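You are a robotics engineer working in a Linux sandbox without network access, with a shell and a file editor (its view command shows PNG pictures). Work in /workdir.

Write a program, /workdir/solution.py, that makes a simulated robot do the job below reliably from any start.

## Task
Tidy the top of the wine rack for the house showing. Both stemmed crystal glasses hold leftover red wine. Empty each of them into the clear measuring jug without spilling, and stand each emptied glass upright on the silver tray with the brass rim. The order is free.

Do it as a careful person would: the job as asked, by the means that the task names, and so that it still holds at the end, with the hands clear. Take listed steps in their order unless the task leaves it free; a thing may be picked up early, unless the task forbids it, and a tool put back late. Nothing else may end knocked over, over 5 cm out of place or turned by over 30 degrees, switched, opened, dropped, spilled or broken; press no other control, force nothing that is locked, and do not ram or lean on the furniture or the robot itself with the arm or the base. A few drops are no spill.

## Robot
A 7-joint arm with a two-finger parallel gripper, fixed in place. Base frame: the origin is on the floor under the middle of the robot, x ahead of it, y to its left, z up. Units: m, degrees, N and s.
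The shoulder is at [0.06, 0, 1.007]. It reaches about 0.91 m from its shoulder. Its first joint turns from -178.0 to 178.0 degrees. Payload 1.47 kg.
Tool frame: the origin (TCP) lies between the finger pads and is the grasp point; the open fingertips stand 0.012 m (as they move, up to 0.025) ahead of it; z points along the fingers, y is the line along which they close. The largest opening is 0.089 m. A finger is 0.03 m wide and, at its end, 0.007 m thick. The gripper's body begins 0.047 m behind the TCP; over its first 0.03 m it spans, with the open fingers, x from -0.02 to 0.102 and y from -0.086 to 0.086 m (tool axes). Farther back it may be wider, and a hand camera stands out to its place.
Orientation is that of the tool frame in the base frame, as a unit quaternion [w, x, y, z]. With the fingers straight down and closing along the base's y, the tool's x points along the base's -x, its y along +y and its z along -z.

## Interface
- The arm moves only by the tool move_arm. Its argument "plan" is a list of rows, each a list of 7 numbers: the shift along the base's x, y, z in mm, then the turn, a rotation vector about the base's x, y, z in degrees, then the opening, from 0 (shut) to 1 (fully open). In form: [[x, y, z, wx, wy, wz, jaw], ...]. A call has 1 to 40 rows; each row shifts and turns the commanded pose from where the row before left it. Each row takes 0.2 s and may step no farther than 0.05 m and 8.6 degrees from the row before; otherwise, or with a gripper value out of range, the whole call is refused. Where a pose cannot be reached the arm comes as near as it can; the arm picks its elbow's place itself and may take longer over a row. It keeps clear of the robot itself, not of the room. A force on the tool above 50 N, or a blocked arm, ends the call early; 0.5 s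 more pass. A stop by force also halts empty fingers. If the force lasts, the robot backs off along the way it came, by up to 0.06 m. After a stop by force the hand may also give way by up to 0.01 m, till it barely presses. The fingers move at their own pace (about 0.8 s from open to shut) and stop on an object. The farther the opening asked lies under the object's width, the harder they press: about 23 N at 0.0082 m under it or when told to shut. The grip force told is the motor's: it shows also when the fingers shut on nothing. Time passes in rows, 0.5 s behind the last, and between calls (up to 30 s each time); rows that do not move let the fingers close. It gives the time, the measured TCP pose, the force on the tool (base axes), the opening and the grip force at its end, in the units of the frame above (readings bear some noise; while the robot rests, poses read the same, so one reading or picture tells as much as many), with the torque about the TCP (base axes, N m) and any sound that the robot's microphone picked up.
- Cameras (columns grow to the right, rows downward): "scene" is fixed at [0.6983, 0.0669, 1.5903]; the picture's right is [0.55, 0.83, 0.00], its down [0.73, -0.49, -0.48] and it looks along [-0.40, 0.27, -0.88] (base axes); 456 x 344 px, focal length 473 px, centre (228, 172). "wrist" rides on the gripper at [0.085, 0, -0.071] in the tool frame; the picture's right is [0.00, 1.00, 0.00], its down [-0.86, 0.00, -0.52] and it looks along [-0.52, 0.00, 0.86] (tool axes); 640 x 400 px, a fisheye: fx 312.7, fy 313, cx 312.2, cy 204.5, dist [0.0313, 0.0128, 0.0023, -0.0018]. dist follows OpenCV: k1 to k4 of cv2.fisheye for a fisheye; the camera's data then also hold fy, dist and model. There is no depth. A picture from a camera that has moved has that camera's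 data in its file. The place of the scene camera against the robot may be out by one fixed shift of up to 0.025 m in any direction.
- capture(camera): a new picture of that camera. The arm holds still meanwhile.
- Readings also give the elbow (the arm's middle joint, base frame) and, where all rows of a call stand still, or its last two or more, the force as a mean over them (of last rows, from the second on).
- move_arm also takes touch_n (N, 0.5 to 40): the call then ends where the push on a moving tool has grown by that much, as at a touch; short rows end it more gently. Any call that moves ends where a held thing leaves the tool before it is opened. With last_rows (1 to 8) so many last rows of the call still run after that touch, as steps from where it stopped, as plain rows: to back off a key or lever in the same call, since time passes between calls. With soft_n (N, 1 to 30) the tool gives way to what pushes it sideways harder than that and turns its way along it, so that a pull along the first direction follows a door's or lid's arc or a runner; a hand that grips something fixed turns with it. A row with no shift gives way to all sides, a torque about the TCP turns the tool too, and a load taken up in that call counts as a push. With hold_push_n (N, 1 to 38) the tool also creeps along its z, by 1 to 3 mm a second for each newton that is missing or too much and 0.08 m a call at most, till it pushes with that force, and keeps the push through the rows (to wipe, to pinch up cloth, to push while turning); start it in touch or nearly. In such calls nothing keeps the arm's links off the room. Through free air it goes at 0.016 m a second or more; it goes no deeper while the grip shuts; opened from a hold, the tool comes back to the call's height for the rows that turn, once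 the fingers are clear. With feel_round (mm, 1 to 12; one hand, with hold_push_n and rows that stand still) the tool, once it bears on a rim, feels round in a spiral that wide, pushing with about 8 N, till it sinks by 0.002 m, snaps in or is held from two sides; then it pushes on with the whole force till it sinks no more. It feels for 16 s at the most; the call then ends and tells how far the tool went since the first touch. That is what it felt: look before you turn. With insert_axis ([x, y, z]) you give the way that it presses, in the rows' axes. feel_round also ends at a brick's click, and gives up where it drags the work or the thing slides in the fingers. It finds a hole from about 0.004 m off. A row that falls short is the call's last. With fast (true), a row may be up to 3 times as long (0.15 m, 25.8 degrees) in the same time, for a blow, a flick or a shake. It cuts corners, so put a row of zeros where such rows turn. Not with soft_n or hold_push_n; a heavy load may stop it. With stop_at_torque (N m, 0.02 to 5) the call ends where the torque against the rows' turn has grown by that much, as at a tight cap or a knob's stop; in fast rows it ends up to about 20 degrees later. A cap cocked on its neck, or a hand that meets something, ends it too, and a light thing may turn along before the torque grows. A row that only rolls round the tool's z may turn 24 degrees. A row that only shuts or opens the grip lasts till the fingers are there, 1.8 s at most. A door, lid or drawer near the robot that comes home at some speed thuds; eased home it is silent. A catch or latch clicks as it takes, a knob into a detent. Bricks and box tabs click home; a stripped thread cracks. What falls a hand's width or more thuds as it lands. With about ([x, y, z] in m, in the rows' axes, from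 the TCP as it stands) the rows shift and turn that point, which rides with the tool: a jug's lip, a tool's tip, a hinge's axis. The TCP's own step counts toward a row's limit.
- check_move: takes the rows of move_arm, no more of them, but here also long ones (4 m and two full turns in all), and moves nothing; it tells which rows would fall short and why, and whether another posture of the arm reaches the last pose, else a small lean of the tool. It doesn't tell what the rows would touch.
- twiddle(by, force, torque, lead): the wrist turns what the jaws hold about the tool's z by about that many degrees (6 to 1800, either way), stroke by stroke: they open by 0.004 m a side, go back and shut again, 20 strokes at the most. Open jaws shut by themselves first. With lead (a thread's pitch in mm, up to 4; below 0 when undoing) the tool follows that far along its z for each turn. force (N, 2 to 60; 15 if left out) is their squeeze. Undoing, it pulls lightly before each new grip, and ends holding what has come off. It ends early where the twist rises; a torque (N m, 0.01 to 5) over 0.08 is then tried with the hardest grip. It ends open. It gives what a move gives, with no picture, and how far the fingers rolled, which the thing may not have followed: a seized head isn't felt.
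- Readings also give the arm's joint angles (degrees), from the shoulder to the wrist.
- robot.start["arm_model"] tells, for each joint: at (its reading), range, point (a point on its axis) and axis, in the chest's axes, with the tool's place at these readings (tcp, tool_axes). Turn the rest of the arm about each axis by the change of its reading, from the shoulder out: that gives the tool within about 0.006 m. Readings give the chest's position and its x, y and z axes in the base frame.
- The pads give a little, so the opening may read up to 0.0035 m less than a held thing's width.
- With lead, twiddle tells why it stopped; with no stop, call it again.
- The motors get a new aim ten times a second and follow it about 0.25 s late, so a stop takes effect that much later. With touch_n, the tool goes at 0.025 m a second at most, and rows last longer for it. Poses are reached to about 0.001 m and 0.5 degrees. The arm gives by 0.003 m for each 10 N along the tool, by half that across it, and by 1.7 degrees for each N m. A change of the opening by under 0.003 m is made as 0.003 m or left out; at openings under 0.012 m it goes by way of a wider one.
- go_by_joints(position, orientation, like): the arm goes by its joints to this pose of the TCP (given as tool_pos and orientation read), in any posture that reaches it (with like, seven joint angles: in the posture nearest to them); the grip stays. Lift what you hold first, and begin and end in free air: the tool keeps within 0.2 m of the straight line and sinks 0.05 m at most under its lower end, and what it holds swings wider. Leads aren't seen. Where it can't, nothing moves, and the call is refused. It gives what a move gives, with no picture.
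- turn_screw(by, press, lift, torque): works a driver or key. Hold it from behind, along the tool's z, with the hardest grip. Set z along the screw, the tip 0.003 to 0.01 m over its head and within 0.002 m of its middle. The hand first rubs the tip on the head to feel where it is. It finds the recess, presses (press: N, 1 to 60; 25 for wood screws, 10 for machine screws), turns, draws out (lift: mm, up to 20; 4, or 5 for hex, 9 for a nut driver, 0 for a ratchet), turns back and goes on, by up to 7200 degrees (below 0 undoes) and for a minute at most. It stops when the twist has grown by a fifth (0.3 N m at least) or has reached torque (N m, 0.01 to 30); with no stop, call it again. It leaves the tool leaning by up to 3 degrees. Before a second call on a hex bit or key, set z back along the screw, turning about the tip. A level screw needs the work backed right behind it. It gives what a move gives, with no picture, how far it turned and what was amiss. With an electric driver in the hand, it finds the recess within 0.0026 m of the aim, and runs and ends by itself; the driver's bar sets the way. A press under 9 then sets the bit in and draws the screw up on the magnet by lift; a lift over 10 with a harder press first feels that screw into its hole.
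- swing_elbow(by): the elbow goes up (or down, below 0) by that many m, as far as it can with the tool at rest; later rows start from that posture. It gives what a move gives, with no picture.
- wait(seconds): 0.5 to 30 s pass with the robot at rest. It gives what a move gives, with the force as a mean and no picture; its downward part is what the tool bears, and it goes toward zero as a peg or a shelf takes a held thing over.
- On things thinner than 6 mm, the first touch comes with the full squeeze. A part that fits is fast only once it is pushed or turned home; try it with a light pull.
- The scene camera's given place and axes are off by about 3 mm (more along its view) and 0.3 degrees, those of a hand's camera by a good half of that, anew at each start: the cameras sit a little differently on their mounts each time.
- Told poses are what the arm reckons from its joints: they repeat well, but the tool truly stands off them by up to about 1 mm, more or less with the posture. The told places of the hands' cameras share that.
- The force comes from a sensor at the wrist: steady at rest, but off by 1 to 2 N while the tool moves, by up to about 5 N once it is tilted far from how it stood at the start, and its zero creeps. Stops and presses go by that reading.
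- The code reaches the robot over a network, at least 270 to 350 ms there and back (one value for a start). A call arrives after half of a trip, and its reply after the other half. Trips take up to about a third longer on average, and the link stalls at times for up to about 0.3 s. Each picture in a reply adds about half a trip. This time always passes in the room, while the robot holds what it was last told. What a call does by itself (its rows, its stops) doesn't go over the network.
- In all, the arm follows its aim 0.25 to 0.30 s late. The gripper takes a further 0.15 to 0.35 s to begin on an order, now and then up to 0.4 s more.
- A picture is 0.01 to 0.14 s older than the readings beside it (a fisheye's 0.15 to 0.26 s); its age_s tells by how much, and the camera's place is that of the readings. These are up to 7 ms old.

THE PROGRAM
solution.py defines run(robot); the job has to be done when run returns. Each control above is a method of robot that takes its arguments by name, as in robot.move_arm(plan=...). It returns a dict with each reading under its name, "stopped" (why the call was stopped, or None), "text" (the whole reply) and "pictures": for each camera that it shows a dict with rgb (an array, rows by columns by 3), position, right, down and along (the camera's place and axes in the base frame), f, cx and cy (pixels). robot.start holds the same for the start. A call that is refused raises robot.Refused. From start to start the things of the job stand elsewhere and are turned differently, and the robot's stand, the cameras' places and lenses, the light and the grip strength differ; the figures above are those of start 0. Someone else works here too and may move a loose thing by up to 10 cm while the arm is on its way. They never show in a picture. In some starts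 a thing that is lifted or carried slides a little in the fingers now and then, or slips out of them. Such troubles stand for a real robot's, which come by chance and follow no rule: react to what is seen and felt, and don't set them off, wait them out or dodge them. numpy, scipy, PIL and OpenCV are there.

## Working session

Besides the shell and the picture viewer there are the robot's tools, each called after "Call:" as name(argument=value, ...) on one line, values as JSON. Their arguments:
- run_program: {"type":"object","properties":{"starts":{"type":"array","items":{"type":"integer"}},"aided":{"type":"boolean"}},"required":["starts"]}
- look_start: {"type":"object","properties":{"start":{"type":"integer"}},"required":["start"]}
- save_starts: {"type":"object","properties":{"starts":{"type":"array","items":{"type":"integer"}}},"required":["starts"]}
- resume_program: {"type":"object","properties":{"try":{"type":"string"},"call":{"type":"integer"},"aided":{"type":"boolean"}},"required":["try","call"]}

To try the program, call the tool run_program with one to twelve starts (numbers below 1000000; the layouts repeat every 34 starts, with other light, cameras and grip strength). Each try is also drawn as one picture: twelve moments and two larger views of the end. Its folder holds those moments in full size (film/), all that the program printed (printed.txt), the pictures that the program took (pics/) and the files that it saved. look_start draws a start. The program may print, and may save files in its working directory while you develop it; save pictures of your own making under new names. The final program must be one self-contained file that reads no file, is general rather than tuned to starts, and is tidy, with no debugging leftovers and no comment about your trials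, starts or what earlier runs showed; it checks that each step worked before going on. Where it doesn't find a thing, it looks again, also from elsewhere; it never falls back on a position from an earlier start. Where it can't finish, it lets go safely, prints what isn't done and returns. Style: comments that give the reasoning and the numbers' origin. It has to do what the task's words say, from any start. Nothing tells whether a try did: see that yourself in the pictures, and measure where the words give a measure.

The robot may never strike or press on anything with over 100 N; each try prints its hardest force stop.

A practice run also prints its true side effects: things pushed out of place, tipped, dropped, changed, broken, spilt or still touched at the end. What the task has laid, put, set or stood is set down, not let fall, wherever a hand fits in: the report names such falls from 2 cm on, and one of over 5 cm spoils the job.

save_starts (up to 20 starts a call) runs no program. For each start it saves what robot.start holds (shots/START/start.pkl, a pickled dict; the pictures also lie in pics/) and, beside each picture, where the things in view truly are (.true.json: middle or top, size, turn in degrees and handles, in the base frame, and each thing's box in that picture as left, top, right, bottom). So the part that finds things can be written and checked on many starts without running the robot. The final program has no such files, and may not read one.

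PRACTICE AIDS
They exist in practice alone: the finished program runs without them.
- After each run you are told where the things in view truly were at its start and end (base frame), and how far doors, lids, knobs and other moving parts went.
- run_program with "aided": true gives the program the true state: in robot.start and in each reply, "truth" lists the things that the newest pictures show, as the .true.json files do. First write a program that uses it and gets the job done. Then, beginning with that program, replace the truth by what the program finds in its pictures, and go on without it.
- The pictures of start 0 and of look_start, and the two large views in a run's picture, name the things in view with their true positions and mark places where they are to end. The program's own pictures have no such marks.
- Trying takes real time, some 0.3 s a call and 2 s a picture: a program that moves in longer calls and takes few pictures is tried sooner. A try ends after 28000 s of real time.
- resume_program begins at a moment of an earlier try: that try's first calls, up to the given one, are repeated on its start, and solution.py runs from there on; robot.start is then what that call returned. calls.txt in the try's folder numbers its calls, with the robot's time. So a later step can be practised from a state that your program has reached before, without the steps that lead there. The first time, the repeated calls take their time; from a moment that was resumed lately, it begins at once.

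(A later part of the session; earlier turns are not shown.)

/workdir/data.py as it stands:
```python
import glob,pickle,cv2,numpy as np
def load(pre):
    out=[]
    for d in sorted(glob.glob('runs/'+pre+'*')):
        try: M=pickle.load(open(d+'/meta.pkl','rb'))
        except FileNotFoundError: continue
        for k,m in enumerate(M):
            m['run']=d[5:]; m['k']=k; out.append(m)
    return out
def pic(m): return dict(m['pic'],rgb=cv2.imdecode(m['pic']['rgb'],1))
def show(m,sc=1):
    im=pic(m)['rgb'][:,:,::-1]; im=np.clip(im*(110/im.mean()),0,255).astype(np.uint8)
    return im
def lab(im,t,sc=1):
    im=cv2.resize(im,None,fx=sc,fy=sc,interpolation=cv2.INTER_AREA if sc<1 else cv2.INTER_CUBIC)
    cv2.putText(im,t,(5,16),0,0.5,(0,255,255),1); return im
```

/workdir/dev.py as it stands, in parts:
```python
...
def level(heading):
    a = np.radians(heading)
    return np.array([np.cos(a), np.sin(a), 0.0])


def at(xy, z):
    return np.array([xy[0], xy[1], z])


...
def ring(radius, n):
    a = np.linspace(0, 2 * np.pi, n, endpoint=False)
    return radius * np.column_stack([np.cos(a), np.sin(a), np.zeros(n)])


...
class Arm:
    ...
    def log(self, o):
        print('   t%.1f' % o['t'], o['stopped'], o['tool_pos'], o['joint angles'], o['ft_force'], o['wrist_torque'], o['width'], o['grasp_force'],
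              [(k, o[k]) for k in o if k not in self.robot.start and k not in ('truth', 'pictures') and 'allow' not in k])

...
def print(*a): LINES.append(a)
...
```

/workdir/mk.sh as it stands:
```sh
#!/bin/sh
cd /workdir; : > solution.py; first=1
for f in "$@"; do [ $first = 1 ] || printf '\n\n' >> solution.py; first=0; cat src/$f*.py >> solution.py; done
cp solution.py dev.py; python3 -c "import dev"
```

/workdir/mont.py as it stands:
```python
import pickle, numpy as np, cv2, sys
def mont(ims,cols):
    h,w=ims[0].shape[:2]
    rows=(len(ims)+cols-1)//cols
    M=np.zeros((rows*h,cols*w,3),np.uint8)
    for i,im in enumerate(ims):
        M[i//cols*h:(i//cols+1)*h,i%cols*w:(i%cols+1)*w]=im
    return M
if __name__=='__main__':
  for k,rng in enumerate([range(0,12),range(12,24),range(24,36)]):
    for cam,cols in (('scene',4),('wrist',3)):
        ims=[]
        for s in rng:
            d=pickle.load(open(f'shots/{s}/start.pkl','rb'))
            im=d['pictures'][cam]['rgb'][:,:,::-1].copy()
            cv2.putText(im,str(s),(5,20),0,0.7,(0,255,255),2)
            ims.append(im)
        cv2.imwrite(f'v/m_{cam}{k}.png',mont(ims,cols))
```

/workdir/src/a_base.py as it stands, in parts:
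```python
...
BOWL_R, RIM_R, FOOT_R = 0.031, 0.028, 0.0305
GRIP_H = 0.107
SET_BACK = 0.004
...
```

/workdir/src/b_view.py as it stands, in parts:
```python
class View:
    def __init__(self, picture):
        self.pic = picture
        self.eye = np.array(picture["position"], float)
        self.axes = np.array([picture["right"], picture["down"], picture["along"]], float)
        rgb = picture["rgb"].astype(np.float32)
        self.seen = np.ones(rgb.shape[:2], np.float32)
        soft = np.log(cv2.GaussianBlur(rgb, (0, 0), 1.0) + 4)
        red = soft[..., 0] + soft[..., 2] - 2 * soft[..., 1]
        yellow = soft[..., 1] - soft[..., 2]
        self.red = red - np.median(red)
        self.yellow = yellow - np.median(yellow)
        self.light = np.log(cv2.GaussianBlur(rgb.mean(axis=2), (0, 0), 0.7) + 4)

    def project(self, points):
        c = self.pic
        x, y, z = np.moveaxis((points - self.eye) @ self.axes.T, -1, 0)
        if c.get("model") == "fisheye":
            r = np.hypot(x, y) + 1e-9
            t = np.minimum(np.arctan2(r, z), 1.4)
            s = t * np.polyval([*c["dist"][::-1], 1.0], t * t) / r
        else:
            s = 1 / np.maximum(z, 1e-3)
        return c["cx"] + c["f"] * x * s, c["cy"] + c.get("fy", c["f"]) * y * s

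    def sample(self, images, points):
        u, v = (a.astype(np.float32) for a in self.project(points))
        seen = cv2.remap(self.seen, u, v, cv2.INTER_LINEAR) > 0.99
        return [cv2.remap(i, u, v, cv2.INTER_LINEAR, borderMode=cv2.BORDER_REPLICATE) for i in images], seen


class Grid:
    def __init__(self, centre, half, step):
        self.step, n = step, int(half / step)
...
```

Call:
run_program(starts=[1,2,3,5,6,11], aided=true)

```text
start 1: the program ran to its end; ended at 170 s after 74 calls; force stops 0; side effects: none; picture: runs/011_start1/film.png
truly, at the start (base frame, m): crystal wine glass middle [0.516, 0.153, 0.804], turned 135.0 degrees; measuring jug middle [0.57, 0.314, 0.807], turned -135.0 degrees; brass-rimmed tray top [0.337, 0.448, 0.74], turned 135.0 degrees; crystal wine glass middle [0.438, 0.252, 0.804], turned 152.0 degrees
truly, at the end (base frame, m): crystal wine glass middle [0.517, 0.148, 0.804], turned 124.0 degrees; measuring jug middle [0.57, 0.314, 0.807], turned -135.0 degrees; brass-rimmed tray top [0.337, 0.448, 0.74], turned 135.0 degrees; crystal wine glass middle [0.438, 0.252, 0.804], turned 152.0 degrees; brass-rimmed tray middle [0.337, 0.448, 0.75], turned 135.0 degrees

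start 2: the program ran to its end; ended at 53 s after 23 calls; force stops 0; side effects: crystal glass is still touched; picture: runs/011_start2/film.png
truly, at the start (base frame, m): crystal wine glass middle [0.47, 0.152, 0.804], turned 135.0 degrees; measuring jug middle [0.584, 0.301, 0.807], turned -135.0 degrees; brass-rimmed tray top [0.35, 0.435, 0.74], turned 135.0 degrees; crystal wine glass middle [0.451, 0.239, 0.804], turned 152.0 degrees
truly, at the end (base frame, m): crystal wine glass middle [0.465, 0.15, 0.838], turned 127.0 degrees; measuring jug middle [0.584, 0.301, 0.807], turned -135.0 degrees; brass-rimmed tray top [0.35, 0.435, 0.74], turned 135.0 degrees; crystal wine glass middle [0.451, 0.239, 0.804], turned 152.0 degrees; brass-rimmed tray middle [0.35, 0.435, 0.75], turned 135.0 degrees

start 3: the program ran to its end; ended at 176 s after 74 calls; force stops 0; side effects: none; picture: runs/011_start3/film.png
truly, at the start (base frame, m): crystal wine glass middle [0.57, 0.194, 0.804], turned 135.0 degrees; measuring jug middle [0.683, 0.343, 0.807], turned -135.0 degrees; brass-rimmed tray top [0.441, 0.499, 0.74], turned -46.0 degrees; crystal wine glass middle [0.551, 0.281, 0.804], turned 152.0 degrees
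truly, at the end (base frame, m): crystal wine glass middle [0.572, 0.194, 0.804], turned 134.0 degrees; measuring jug middle [0.683, 0.343, 0.807], turned -135.0 degrees; brass-rimmed tray top [0.441, 0.499, 0.74], turned -46.0 degrees; crystal wine glass middle [0.551, 0.281, 0.804], turned 152.0 degrees; brass-rimmed tray middle [0.441, 0.499, 0.75], turned -46.0 degrees

start 5: the program ran to its end; ended at 172 s after 74 calls; force stops 0; side effects: none; picture: runs/011_start5/film.png
truly, at the start (base frame, m): crystal wine glass middle [0.53, 0.093, 0.804], turned 135.0 degrees; measuring jug middle [0.667, 0.248, 0.807], turned -145.0 degrees; brass-rimmed tray top [0.409, 0.375, 0.74], turned 135.0 degrees; crystal wine glass middle [0.511, 0.18, 0.804], turned 152.0 degrees
truly, at the end (base frame, m): crystal wine glass middle [0.531, 0.088, 0.804], turned 142.0 degrees; measuring jug middle [0.667, 0.248, 0.807], turned -145.0 degrees; brass-rimmed tray top [0.409, 0.375, 0.74], turned 135.0 degrees; crystal wine glass middle [0.511, 0.18, 0.804], turned 152.0 degrees; brass-rimmed tray middle [0.409, 0.375, 0.75], turned 135.0 degrees

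start 6: the program ran to its end; ended at 168 s after 74 calls; force stops 0; side effects: none; picture: runs/011_start6/film.png
truly, at the start (base frame, m): crystal wine glass middle [0.497, 0.125, 0.804], turned 135.0 degrees; measuring jug middle [0.611, 0.274, 0.807], turned -135.0 degrees; brass-rimmed tray top [0.377, 0.408, 0.74], turned 135.0 degrees; crystal wine glass middle [0.478, 0.212, 0.804], turned 152.0 degrees
truly, at the end (base frame, m): crystal wine glass middle [0.492, 0.123, 0.804], turned 144.0 degrees; measuring jug middle [0.611, 0.274, 0.807], turned -135.0 degrees; brass-rimmed tray top [0.377, 0.408, 0.74], turned 135.0 degrees; crystal wine glass middle [0.478, 0.212, 0.804], turned 152.0 degrees; screw cap middle [0.369, 0.199, 0.55], turned 135.0 degrees; brass-rimmed tray middle [0.377, 0.408, 0.75], turned 135.0 degrees

start 11: the program ran to its end; ended at 165 s after 71 calls; force stops 0; side effects: crystal glass is still touched; picture: runs/011_start11/film.png
truly, at the start (base frame, m): crystal wine glass middle [0.499, 0.194, 0.804], turned 135.0 degrees; measuring jug middle [0.612, 0.343, 0.807], turned -135.0 degrees; brass-rimmed tray top [0.378, 0.477, 0.74], turned 135.0 degrees; crystal wine glass middle [0.479, 0.281, 0.804], turned 152.0 degrees
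truly, at the end (base frame, m): crystal wine glass middle [0.501, 0.184, 0.837], turned 131.0 degrees; measuring jug middle [0.612, 0.343, 0.807], turned -135.0 degrees; brass-rimmed tray top [0.378, 0.477, 0.74], turned 135.0 degrees; crystal wine glass middle [0.479, 0.281, 0.804], turned 152.0 degrees; brass-rimmed tray middle [0.378, 0.477, 0.75], turned 135.0 degrees
```

```bash
cd /workdir && cat > t8.py <<'E'
import sys,glob
for d in sorted(glob.glob('runs/'+sys.argv[1]+'*')):
    print(d); prev=None
    for l in open(d+'/log.txt'):
        p=l.split()
        if p[0]=='TROUBLE': print(l); continue
        key=(float(p[3][1:]),float(p[7]),float(p[8]),float(p[9]),float(p[11]))
        if prev is None or p[0] in('grip','set') or abs(key[0]-prev[0])>0.3 or max(abs(a-b) for a,b in zip(key[1:],prev[1:]))>1.5:
            print('  ',l.rstrip()[:100]); prev=key
E
python3 t8.py 011; sed -n 1,12p runs/011_start1/log.txt
```

```text
runs/011_start1
   grip t12.6 z0.831 w58.1 F22.2 fz0.8 rel 4 -0 -27 tilt 0 None
   set t56.0 z0.831 w58.1 F21.5 fz0.5 rel 4 -0 -27 tilt 0 stopped in row 17: the force on the tool chan
   grip t67.7 z0.830 w58.1 F22.9 fz-0.1 rel 4 -0 -26 tilt 0 None
   carry t93.6 z0.990 w57.0 F20.9 fz-1.7 rel 5 -0 -24 tilt 1 None
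   carry t99.0 z0.990 w55.9 F15.6 fz-1.9 rel 5 0 -23 tilt 3 None
   set t111.4 z0.828 w55.9 F15.6 fz0.0 rel 6 -0 -23 tilt 2 stopped in row 18: the force on the tool cha
   grip t122.5 z0.829 w57.0 F19.9 fz0.0 rel 4 -0 -25 tilt 0 None
   carry t143.6 z0.990 w55.5 F14.5 fz-1.9 rel 4 1 -21 tilt 4 None
   set t167.0 z0.826 w55.5 F14.1 fz-0.8 rel 3 1 -20 tilt 4 stopped in row 20: the force on the tool cha
runs/011_start11
   grip t12.8 z0.831 w57.5 F22.1 fz0.3 rel 4 1 -27 tilt 0 None
   set t56.7 z0.831 w57.5 F22.7 fz-0.2 rel 5 1 -27 tilt 0 stopped in row 17: the force on the tool chan
   grip t68.6 z0.830 w57.5 F27.7 fz0.3 rel 4 0 -26 tilt 0 None
   carry t92.0 z0.990 w55.6 F23.3 fz-1.4 rel 5 1 -22 tilt 3 None
   set t112.9 z0.827 w55.6 F23.1 fz-0.6 rel 5 1 -22 tilt 2 stopped in row 19: the force on the tool cha
   grip t124.8 z0.829 w56.7 F27.7 fz0.4 rel 4 -0 -25 tilt 0 None
   lift t131.0 z0.890 w58.4 F23.5 fz-1.1 rel -6 1 -31 tilt 13 None
   lift t133.0 z0.911 w58.4 F24.0 fz-1.3 rel -5 -1 -31 tilt 13 None
   lift t138.7 z0.970 w58.4 F24.0 fz-1.6 rel -5 1 -32 tilt 13 None
   carry t154.2 z0.991 w58.4 F23.1 fz-1.4 rel -5 -1 -32 tilt 13 None
TROUBLE a move was cut short: the hand ended 6 mm short
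runs/011_start2
   grip t14.2 z0.830 w58.0 F22.9 fz1.5 rel 4 0 -26 tilt 0 None
   lift t16.1 z0.849 w59.6 F13.8 fz0.9 rel 4 2 -44 tilt 2 None
   lift t17.9 z0.870 w59.6 F27.8 fz-1.2 rel 5 2 -58 tilt 2 None
   carry t31.7 z0.989 w59.6 F27.4 fz-1.0 rel -4 4 -57 tilt 11 None
   carry t47.6 z0.990 w58.9 F27.0 fz-1.1 rel -5 5 -58 tilt 12 None
TROUBLE a move was cut short: the hand ended 8 mm short
runs/011_start3
   grip t15.6 z0.830 w57.7 F21.1 fz0.7 rel 4 0 -26 tilt 0 None
   set t60.1 z0.830 w57.7 F21.2 fz0.0 rel 4 0 -26 tilt 0 stopped in row 18: the force on the tool chang
   grip t71.8 z0.829 w57.2 F26.0 fz0.2 rel 4 -0 -25 tilt 0 None
   set t116.4 z0.829 w57.2 F25.5 fz-0.3 rel 5 -1 -25 tilt 0 stopped in row 18: the force on the tool ch
   grip t128.1 z0.829 w57.7 F21.1 fz0.5 rel 4 0 -25 tilt 0 None
   set t172.8 z0.829 w57.7 F21.4 fz0.1 rel 3 -1 -25 tilt 0 stopped in row 18: the force on the tool cha
runs/011_start5
   grip t13.2 z0.831 w58.1 F23.0 fz1.1 rel 4 0 -27 tilt 0 None
   lift t15.1 z0.850 w59.3 F6.7 fz-1.6 rel 3 1 -31 tilt 2 None
   down t53.1 z0.860 w58.5 F24.4 fz-1.3 rel 4 1 -31 tilt 2 None
   set t56.9 z0.836 w58.5 F25.0 fz0.1 rel 5 1 -31 tilt 2 stopped in row 15: the force on the tool chang
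   grip t68.4 z0.830 w57.3 F27.4 fz0.4 rel 3 -1 -26 tilt 0 None
   set t112.8 z0.831 w57.3 F27.5 fz0.2 rel 2 -1 -26 tilt 0 stopped in row 17: the force on the tool cha
   grip t124.6 z0.830 w57.3 F27.3 fz0.4 rel 4 -0 -26 tilt 0 None
   carry t142.7 z0.990 w56.2 F24.7 fz-1.8 rel 3 -1 -22 tilt 2 None
   carry t148.2 z0.990 w55.8 F16.7 fz-1.3 rel 2 -0 -20 tilt 4 None
   set t168.8 z0.826 w55.8 F16.8 fz-0.6 rel 3 -1 -20 tilt 3 stopped in row 19: the force on the tool ch
runs/011_start6
   grip t12.8 z0.830 w57.7 F22.2 fz-4.4 rel 4 -0 -25 tilt 0 None
   lift t16.5 z0.870 w58.8 F26.1 fz-6.8 rel 5 0 -30 tilt 0 None
   set t55.4 z0.834 w58.8 F25.1 fz-4.9 rel 5 0 -30 tilt 0 stopped in row 16: the force on the tool chan
   grip t66.5 z0.830 w58.1 F22.7 fz-4.6 rel 4 0 -26 tilt 0 None
   carry t97.9 z0.991 w56.7 F26.1 fz-6.8 rel 6 1 -24 tilt 1 None
   down t105.7 z0.860 w56.3 F25.9 fz-6.8 rel 6 2 -24 tilt 3 None
   set t110.1 z0.829 w56.3 F25.1 fz-5.2 rel 6 1 -24 tilt 2 stopped in row 18: the force on the tool cha
   grip t121.6 z0.830 w57.7 F27.3 fz-5.0 rel 4 0 -26 tilt 0 None
   lift t136.5 z0.990 w56.0 F23.8 fz-7.0 rel 4 0 -23 tilt 2 None
   set t164.8 z0.828 w56.0 F24.1 fz-5.4 rel 4 -0 -23 tilt 2 stopped in row 18: the force on the tool ch
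grip t12.6 z0.831 w58.1 F22.2 fz0.8 rel 4 -0 -27 tilt 0 None
lift t14.4 z0.850 w58.1 F22.1 fz-1.7 rel 4 0 -27 tilt 1 None
lift t16.3 z0.870 w58.1 F22.0 fz-1.8 rel 4 -0 -27 tilt 1 None
lift t18.2 z0.890 w58.1 F21.4 fz-1.5 rel 4 -0 -26 tilt 0 None
lift t20.1 z0.910 w58.1 F22.0 fz-1.5 rel 5 0 -26 tilt 0 None
lift t22.0 z0.930 w58.1 F21.5 fz-1.4 rel 4 -1 -27 tilt 1 None
lift t23.9 z0.950 w58.1 F21.4 fz-1.8 rel 5 -0 -27 tilt 0 None
lift t25.8 z0.970 w58.1 F21.7 fz-2.0 rel 5 -0 -27 tilt 1 None
lift t27.6 z0.991 w58.1 F21.7 fz-1.7 rel 5 0 -27 tilt 0 None
carry t30.3 z0.990 w58.1 F22.3 fz-1.6 rel 4 0 -27 tilt 0 None
carry t33.0 z0.990 w58.1 F21.9 fz-1.6 rel 4 0 -27 tilt 1 None
carry t35.7 z0.990 w58.1 F22.4 fz-1.6 rel 5 -0 -27 tilt 0 None
```

```bash
cd /workdir
sed -i 's/^GRIP_H = 0.107/GRIP_H = 0.097/' src/a_base.py
cat > t9.py <<'E'
import sys,json,glob,numpy as np
from data import *
for pre in ('008','009','010'):
    D=load(pre)
    for r in sorted({m['run'] for m in D}):
        M=[m for m in D if m['run']==r]
        s=r.split('start')[1]
        T=json.load(open(glob.glob(f'shots/{s}/pics/*scene.true.json')[0]))
        T=T if isinstance(T,list) else T.get('things',T)
        def get(T,n): return [np.array(t.get('centre',t.get('top'))[:2]) for t in T if n in t['name']]
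        out=[]
        for n in('jug','tray','glass'):
            p0=get(T,n)
            for m in M[:5] if n=='glass' else M:
                for p in get(m['truth'],n):
                    d=min([np.linalg.norm(p-q) for q in p0],default=-1)
                    if d>0.003: out.append((n,m['tag'],m['k'],round(d,3)))
        print(r,out[:3])
E
python3 t9.py
```

```text
008_start0 []
008_start10 []
008_start12 []
008_start14 []
008_start2 []
008_start7 []
009_start1 []
009_start11 []
009_start13 []
009_start15 []
009_start16 []
009_start2 []
009_start3 []
009_start4 []
009_start5 []
009_start6 []
009_start8 []
009_start9 []
010_start0 []
010_start1 []
010_start10 []
010_start11 []
010_start2 []
010_start3 []
010_start5 [('jug', 'prepour', 20, np.float64(0.004)), ('jug', 'prepour', 21, np.float64(0.006)), ('jug', 'poured', 22, np.float64(0.006))]
010_start6 []
```

```bash
cd /workdir && cat > t10.py <<'E'
import sys
from data import *
from mont import mont
D=load(sys.argv[1]); tags=sys.argv[2].split(','); sc=float(sys.argv[3]); cols=int(sys.argv[4])
sel=[m for m in D if m['tag'] in tags]
if len(sys.argv)>5: sel=eval('sel['+sys.argv[5]+']')
cv2.imwrite('v/a.png',mont([lab(show(m),m['run']+' '+m['tag'],sc) for m in sel],cols))
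E
python3 t10.py 009_start4 A,B,hover,around,lifted,prepour 1 3 :6
```

```text
(no output)
```

View /workdir/v/a.png

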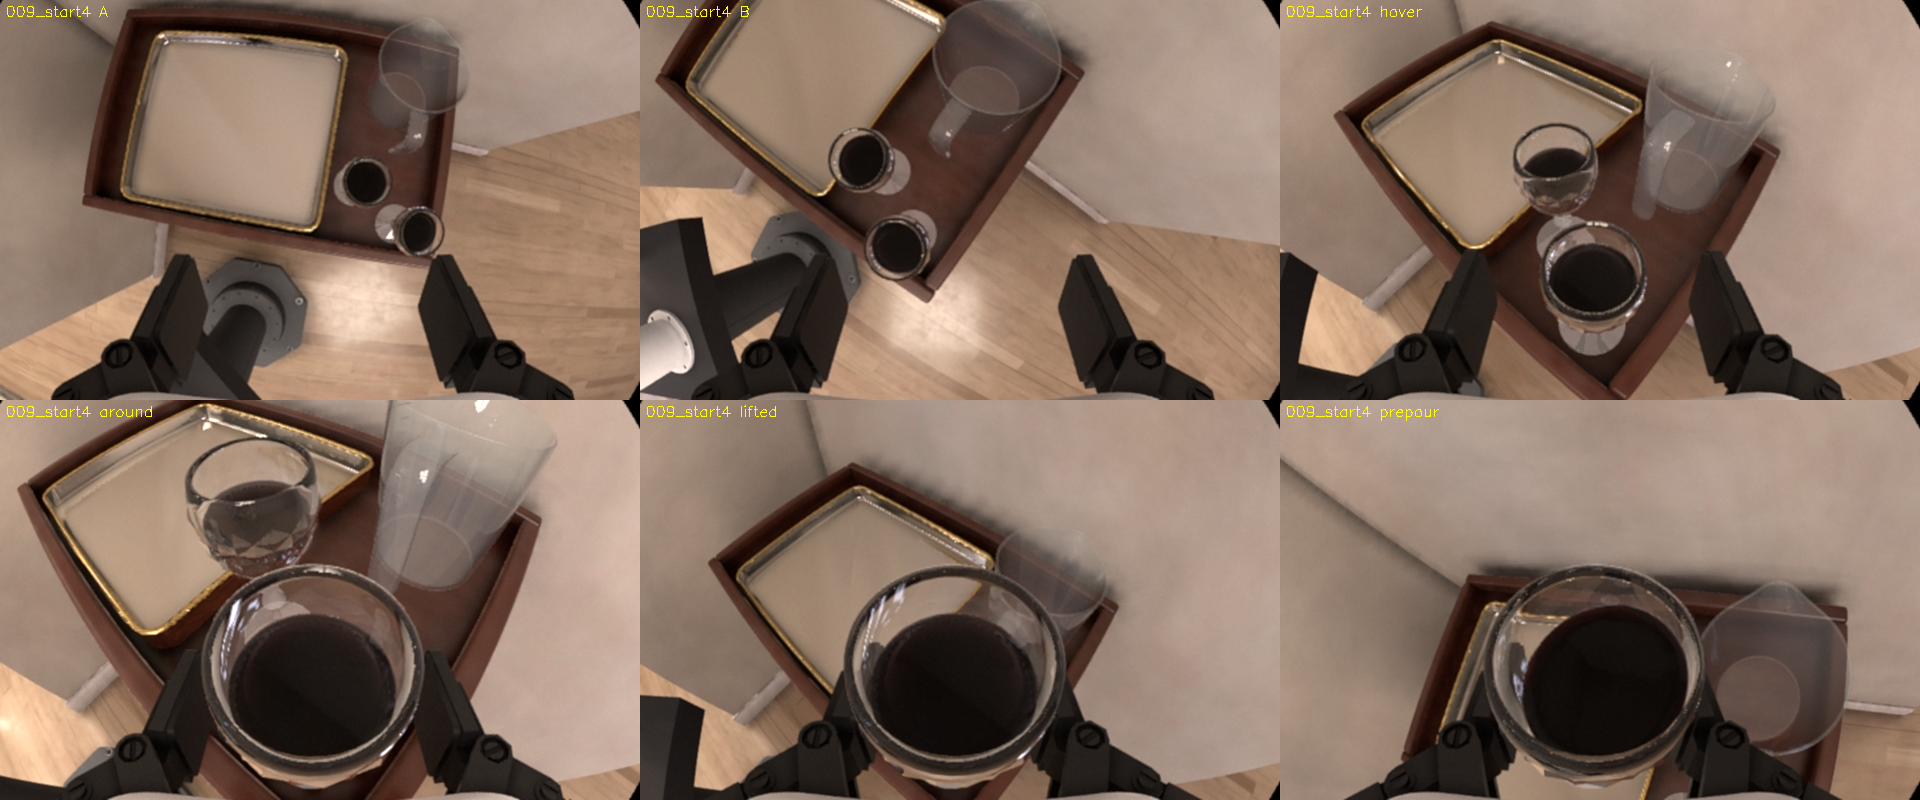

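```bash
cd /workdir && python3 t10.py 009 B 0.75 4 "1:32:2" && cp v/a.png v/c.png && python3 t10.py 009 emptied,overtray,lowtray,left 0.75 4 "0:96:6"
```

```text
(no output)
```

View /workdir/v/c.png

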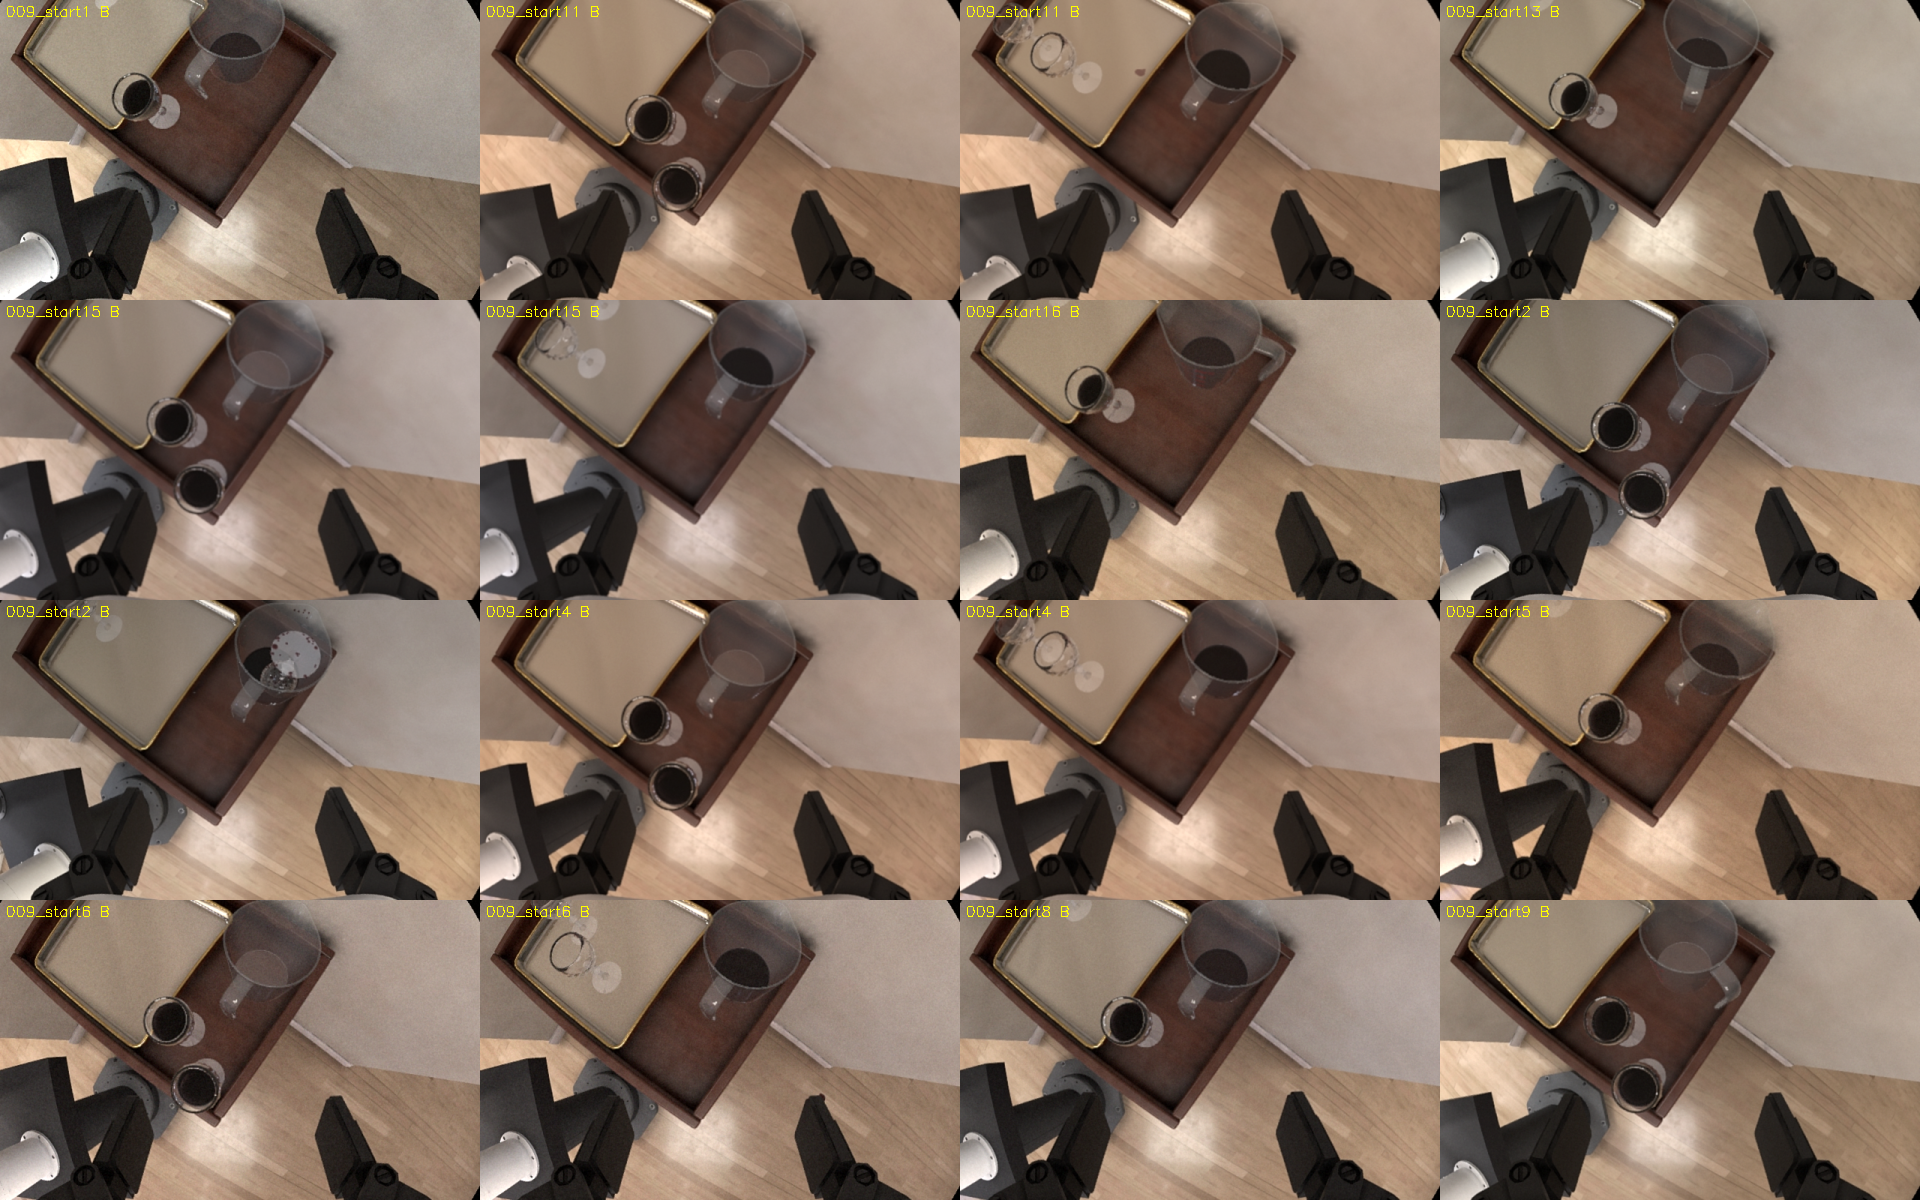

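View /workdir/v/a.png

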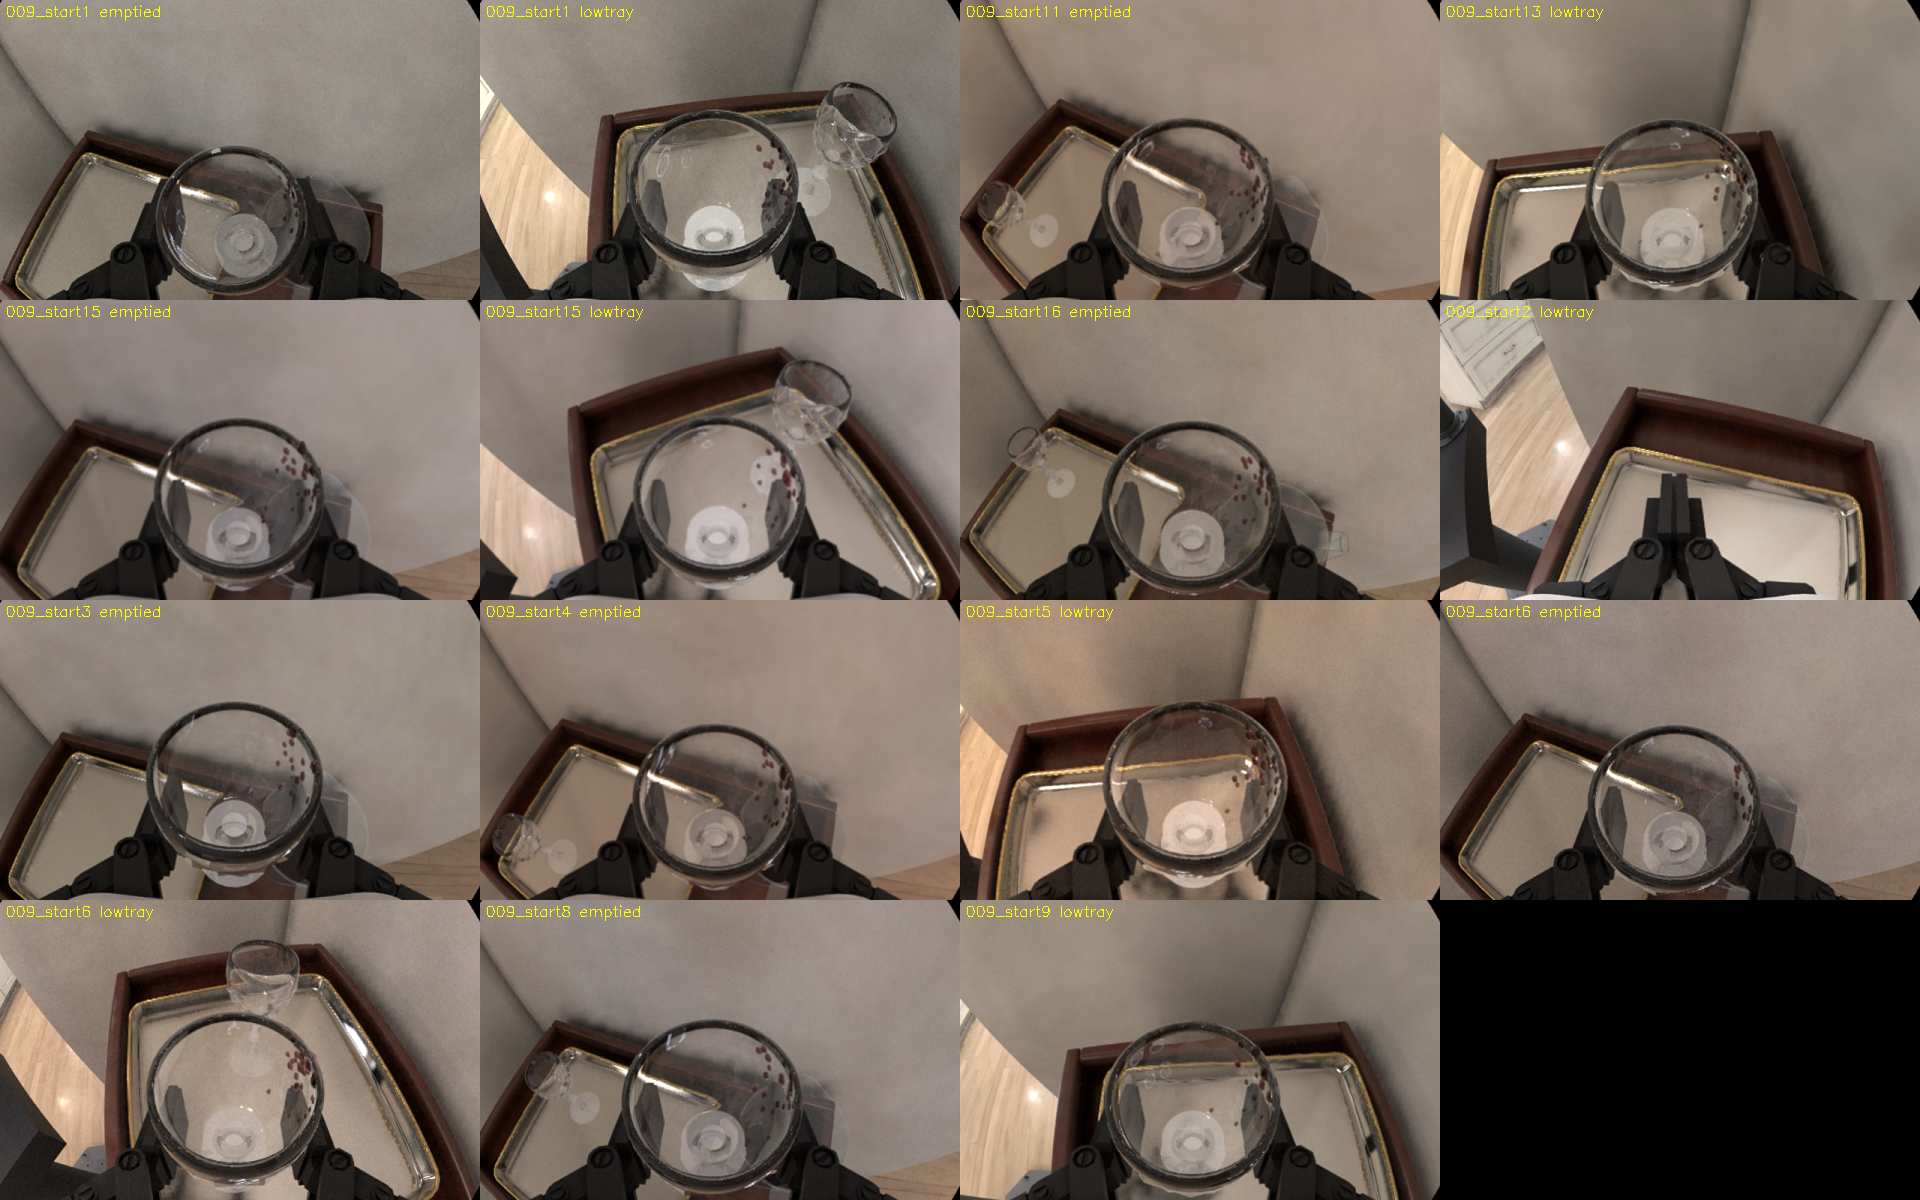

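```bash
cd /workdir && python3 - <<'E'
import re
s=open('src/b_view.py').read()
old=s[:s.index("    def project")]
new='''class View:
    def __init__(self, picture, hidden=()):
        self.pic = picture
        self.eye = np.array(picture["position"], float)
        self.axes = np.array([picture["right"], picture["down"], picture["along"]], float)
        rgb = picture["rgb"].astype(np.float32)
        soft = np.log(cv2.GaussianBlur(rgb, (0, 0), 1.0) + 4)
        red = soft[..., 0] + soft[..., 2] - 2 * soft[..., 1]
        yellow = soft[..., 1] - soft[..., 2]
        self.red = red - np.median(red)
        self.yellow = yellow - np.median(yellow)
        grey = cv2.GaussianBlur(rgb.mean(axis=2), (0, 0), 0.9)
        self.light = grey / np.median(grey)
        self.seen = np.ones(grey.shape, np.float32)
        for points in hidden:
            corners = np.column_stack(self.project(points)).astype(np.int32)
            cv2.fillConvexPoly(self.seen, cv2.convexHull(corners), 0)
        root = np.sqrt(self.light)
        slope = cv2.Sobel(root, -1, 1, 0) + 1j * cv2.Sobel(root, -1, 0, 1)
        unit = slope / np.hypot(np.abs(slope), 0.03 + 1.5 * np.median(np.abs(slope)))
        self.steps, self.lines = (cv2.GaussianBlur(np.dstack([f.real, f.imag]).astype(np.float32), (0, 0), 0.8)
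                                  for f in (unit, unit ** 2))

    def trace(self, curves, signed):
        u, v = self.project(curves)
        place = u + 1j * v
        inward = -1j * (np.roll(place, -1, axis=-1) - np.roll(place, 1, axis=-1))
        inward /= np.abs(inward) + 1e-9
        (field,), seen = self.sample([self.steps if signed else self.lines], curves)
        wanted = inward if signed else inward ** 2
        return ((field[..., 0] * wanted.real + field[..., 1] * wanted.imag) * seen).mean(axis=-1)

'''
open('src/b_view.py','w').write(s.replace(old,new))
E
cat > t11.py <<'E'
from dev import *
from builtins import print
from data import *
import sys
D=load('009')
def jugxy(t): return np.array(t['centre'][:2])-0.0125*level(t['yaw'])[:2]
def scan(name,tags,get,zs,rs,signed,cond=lambda m:True):
    S=np.zeros((len(zs),len(rs)));n=0
    for m in D:
        if m['tag'] in tags and cond(m):
            v=View(pic(m))
            for xy in get(m):
                c=np.array([[at(xy,z)+ring(r,48) for r in rs] for z in zs]).reshape(-1,48,3)
                S+=v.trace(c,signed).reshape(S.shape);n+=1
    print(name,tags,n,'signed' if signed else 'line'); print('      ',' '.join('%4.1f'%(r*1000) for r in rs))
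    for z,row in zip(zs,S/n): print('%.4f'%z,' '.join('%4.0f'%(100*x) for x in row))
full=lambda m:[t['centre'][:2] for t in m['truth'] if 'glass' in t['name'] and t['centre'][2]<0.806 and t['tilt']==0]
jug=lambda m:[jugxy(t) for t in m['truth'] if 'jug' in t['name']]
R=np.arange(0.023,0.0335,0.00075)
scan('rim',['A','B'],full,np.arange(0.866,0.879,0.002),R,False)
scan('rim',['hover'],full,np.arange(0.866,0.879,0.002),R,False)
scan('rim',['hover'],full,np.arange(0.866,0.879,0.002),R,True)
scan('foot',['A','B','hover'],full,np.arange(0.731,0.744,0.002),R,True)
scan('jrim',['A','B','prepour'],jug,np.arange(0.873,0.886,0.002),np.arange(0.054,0.064,0.001),False)
scan('jrim',['A','B','prepour'],jug,np.arange(0.873,0.886,0.002),np.arange(0.054,0.064,0.001),True)
scan('jbase',['A','B','prepour'],jug,np.arange(0.733,0.76,0.003),np.arange(0.038,0.051,0.001),True,lambda m:m['k']<10)
scan('jwine',['A','B','prepour'],jug,np.arange(0.733,0.77,0.003),np.arange(0.038,0.051,0.001),True,lambda m:10<m['k']<25)
E
./mk.sh a_ b_ d_ e_ f_ && python3 t11.py
```

```text
rim ['A', 'B'] 70 line
       23.0 23.8 24.5 25.2 26.0 26.8 27.5 28.3 29.0 29.8 30.5 31.3 32.0 32.8 33.5
0.8660   64   64   63   61   60   60   60   60   58   55   50   44   37   31   25
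0.8680   63   63   63   62   62   61   61   60   57   53   47   41   35   29   23
0.8700   61   63   64   63   63   62   61   59   55   50   44   38   32   26   20
0.8720   59   62   64   64   63   61   60   57   53   47   41   35   29   23   18
0.8740   58   62   64   64   63   60   58   54   50   44   38   32   27   21   16
0.8760   56   61   63   63   61   59   55   51   46   41   35   29   24   20   15
0.8780   54   59   61   61   60   56   52   47   42   37   32   27   23   19   15
rim ['hover'] 35 line
       23.0 23.8 24.5 25.2 26.0 26.8 27.5 28.3 29.0 29.8 30.5 31.3 32.0 32.8 33.5
0.8660   35   39   44   47   50   53   54   53   52   50   47   43   39   34   29
0.8680   38   44   50   54   57   60   59   57   55   51   47   41   36   29   22
0.8700   42   49   56   61   62   63   63   61   56   50   44   37   29   22   16
0.8720   46   54   60   64   65   64   64   61   55   47   39   31   23   16   12
0.8740   45   54   59   62   65   64   61   56   49   40   32   25   19   14   10
0.8760   42   49   54   58   60   58   53   46   39   32   26   22   18   15   12
0.8780   38   43   48   49   48   46   42   36   32   28   24   21   19   17   14
rim ['hover'] 35 signed
       23.0 23.8 24.5 25.2 26.0 26.8 27.5 28.3 29.0 29.8 30.5 31.3 32.0 32.8 33.5
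0.8660  -10   -0   10   16   17   14    7    1   -3   -4   -3   -3   -2   -0   -0
0.8680   -7    3   14   22   23   17    8   -1   -8  -12  -11   -6   -2   -0   -1
0.8700   -3    5   16   22   20   12    3   -6  -13  -16  -14   -8   -3   -1   -1
0.8720    4    6   10   13    8    1   -7  -12  -15  -16  -12   -7   -2    1    3
0.8740    7    2   -1   -3   -6  -10  -13  -13  -12  -11   -8   -3    2    5    6
0.8760    3   -4  -10  -12  -11  -10  -10  -10   -8   -6   -5   -2    2    4    6
0.8780   -2   -5   -9  -10   -7   -3   -2   -5   -5   -5   -5   -4   -2    1    4
foot ['A', 'B', 'hover'] 105 signed
       23.0 23.8 24.5 25.2 26.0 26.8 27.5 28.3 29.0 29.8 30.5 31.3 32.0 32.8 33.5
0.7310   -2   -0    3    6   11   16   22   28   32   36   38   38   36   33   29
0.7330   -3   -1    1    5   10   15   21   27   32   36   39   39   37   34   30
0.7350   -4   -2    0    4    8   14   20   26   32   36   39   40   38   35   30
0.7370   -5   -3   -1    3    7   13   19   26   32   37   40   40   39   35   31
0.7390   -6   -4   -2    2    7   12   19   26   32   36   40   40   39   36   31
0.7410   -6   -5   -2    1    6   12   18   25   31   36   39   40   39   35   30
0.7430   -7   -5   -2    1    6   11   18   24   30   35   38   39   38   34   30
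jrim ['A', 'B', 'prepour'] 91 line
       54.0 55.0 56.0 57.0 58.0 59.0 60.0 61.0 62.0 63.0 64.0
0.8730   29   31   34   36   36   35   32   29   25   21   17
0.8750   29   33   36   38   39   37   33   29   24   19   14
0.8770   29   34   37   40   40   38   34   28   22   17   12
0.8790   29   34   39   41   40   38   33   27   21   16   12
0.8810   28   34   39   41   39   37   32   26   20   15   12
0.8830   26   33   38   39   38   35   30   25   20   15   12
0.8850   24   31   35   37   36   33   29   25   20   15   12
jrim ['A', 'B', 'prepour'] 91 signed
       54.0 55.0 56.0 57.0 58.0 59.0 60.0 61.0 62.0 63.0 64.0
0.8730  -26  -24  -20  -16  -13  -13  -11   -8   -5   -1    1
0.8750  -30  -29  -24  -19  -14  -11   -8   -4   -1    2    3
0.8770  -32  -32  -28  -22  -15   -9   -4    0    3    4    3
0.8790  -33  -35  -31  -24  -15   -6    0    3    4    3    1
0.8810  -32  -35  -32  -24  -14   -4    2    4    4    2   -1
0.8830  -29  -32  -30  -23  -13   -4    1    3    2    1   -2
0.8850  -25  -27  -25  -20  -13   -6   -2   -0    0   -1   -3
jbase ['A', 'B', 'prepour'] 36 signed
       38.0 39.0 40.0 41.0 42.0 43.0 44.0 45.0 46.0 47.0 48.0 49.0 50.0
0.7330   15   15   14   14   15   15   16   17   17   18   20   23   26
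0.7360   14   14   13   13   13   14   15   16   17   19   23   28   32
0.7390   13   12   11   11   12   13   14   15   18   23   28   34   39
0.7420   12   10    9    9   10   11   14   17   22   29   36   41   44
0.7450   10    8    7    7    9   12   16   22   29   36   42   45   45
0.7480    8    6    6    7   10   14   21   29   37   42   45   45   42
0.7510    6    5    6    8   13   20   28   36   42   45   44   41   37
0.7540    5    6    8   13   19   27   35   41   44   44   41   36   32
0.7570    6    8   13   19   26   34   40   43   43   40   36   32   28
0.7600   10   14   19   25   32   37   41   42   40   36   32   28   25
jwine ['A', 'B', 'prepour'] 33 signed
       38.0 39.0 40.0 41.0 42.0 43.0 44.0 45.0 46.0 47.0 48.0 49.0 50.0
0.7330    7    6    3    0   -3   -5   -6   -6   -6   -7   -9  -12  -15
0.7360    8    7    5    2   -1   -4   -7   -9  -11  -14  -17  -19  -20
0.7390    8    8    6    4    1   -3   -8  -13  -18  -22  -25  -26  -25
0.7420    8    9    8    6    2   -3  -10  -18  -25  -30  -32  -32  -28
0.7450    8    9    8    6    2   -4  -13  -23  -31  -36  -38  -35  -29
0.7480    8    8    7    4   -1   -8  -17  -27  -35  -40  -40  -36  -28
0.7510    7    6    4    1   -5  -12  -21  -30  -37  -40  -39  -33  -24
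0.7540    5    3    0   -4  -10  -17  -25  -32  -36  -38  -35  -27  -17
0.7570    2   -0   -5  -10  -16  -22  -27  -31  -33  -31  -27  -20  -11
0.7600   -1   -5  -10  -15  -20  -24  -27  -28  -26  -23  -18  -12   -6
0.7630   -6   -9  -14  -18  -22  -25  -25  -22  -19  -15  -11   -6   -2
0.7660  -10  -13  -17  -20  -22  -22  -20  -16  -12   -9   -5   -2   -0
0.7690  -13  -16  -18  -19  -19  -17  -14  -10   -7   -4   -1    1    2
```

```bash
cd /workdir && cat > t12.py <<'E'
from dev import *
from builtins import print
from data import *
import sys,time
def jugxy(t): return np.array(t['centre'][:2])-0.0125*level(t['yaw'])[:2]
def hand_parts(pos,rot,width):
    parts=[]
    for side in(1,-1):
        y=width/2
        parts.append([(x,side*(y+d),z) for x in(-.017,.017) for d in(-.002,.013) for z in(.024,-.03)])
        parts.append([(x,side*(y+d),z) for x in(-.018,.018) for d,z in((-.002,-.02),(.034,-.025),(.05,-.06),(-.01,-.06))])
    parts.append([(x,y,-.062) for x in(-.03,.03) for y in np.linspace(-.09,.09,7)])
    return [np.array(p)@rot.T+pos for p in parts]
def mk(m): return View(pic(m),hand_parts(m['pos'],m['rot'],m['width']))
if __name__=='__main__':
  D=load('009_start4')
  from mont import mont
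  ims=[]
  for m in D[:9]:
    if m['camera']=='wrist':
        v=mk(m); im=show(m).copy(); im[v.seen<1]=im[v.seen<1]//2+np.array([0,60,0],np.uint8); ims.append(lab(im,m['tag'],.7))
  cv2.imwrite('v/a.png',mont(ims,4))
E
python3 t12.py
```

```text
(no output)
```

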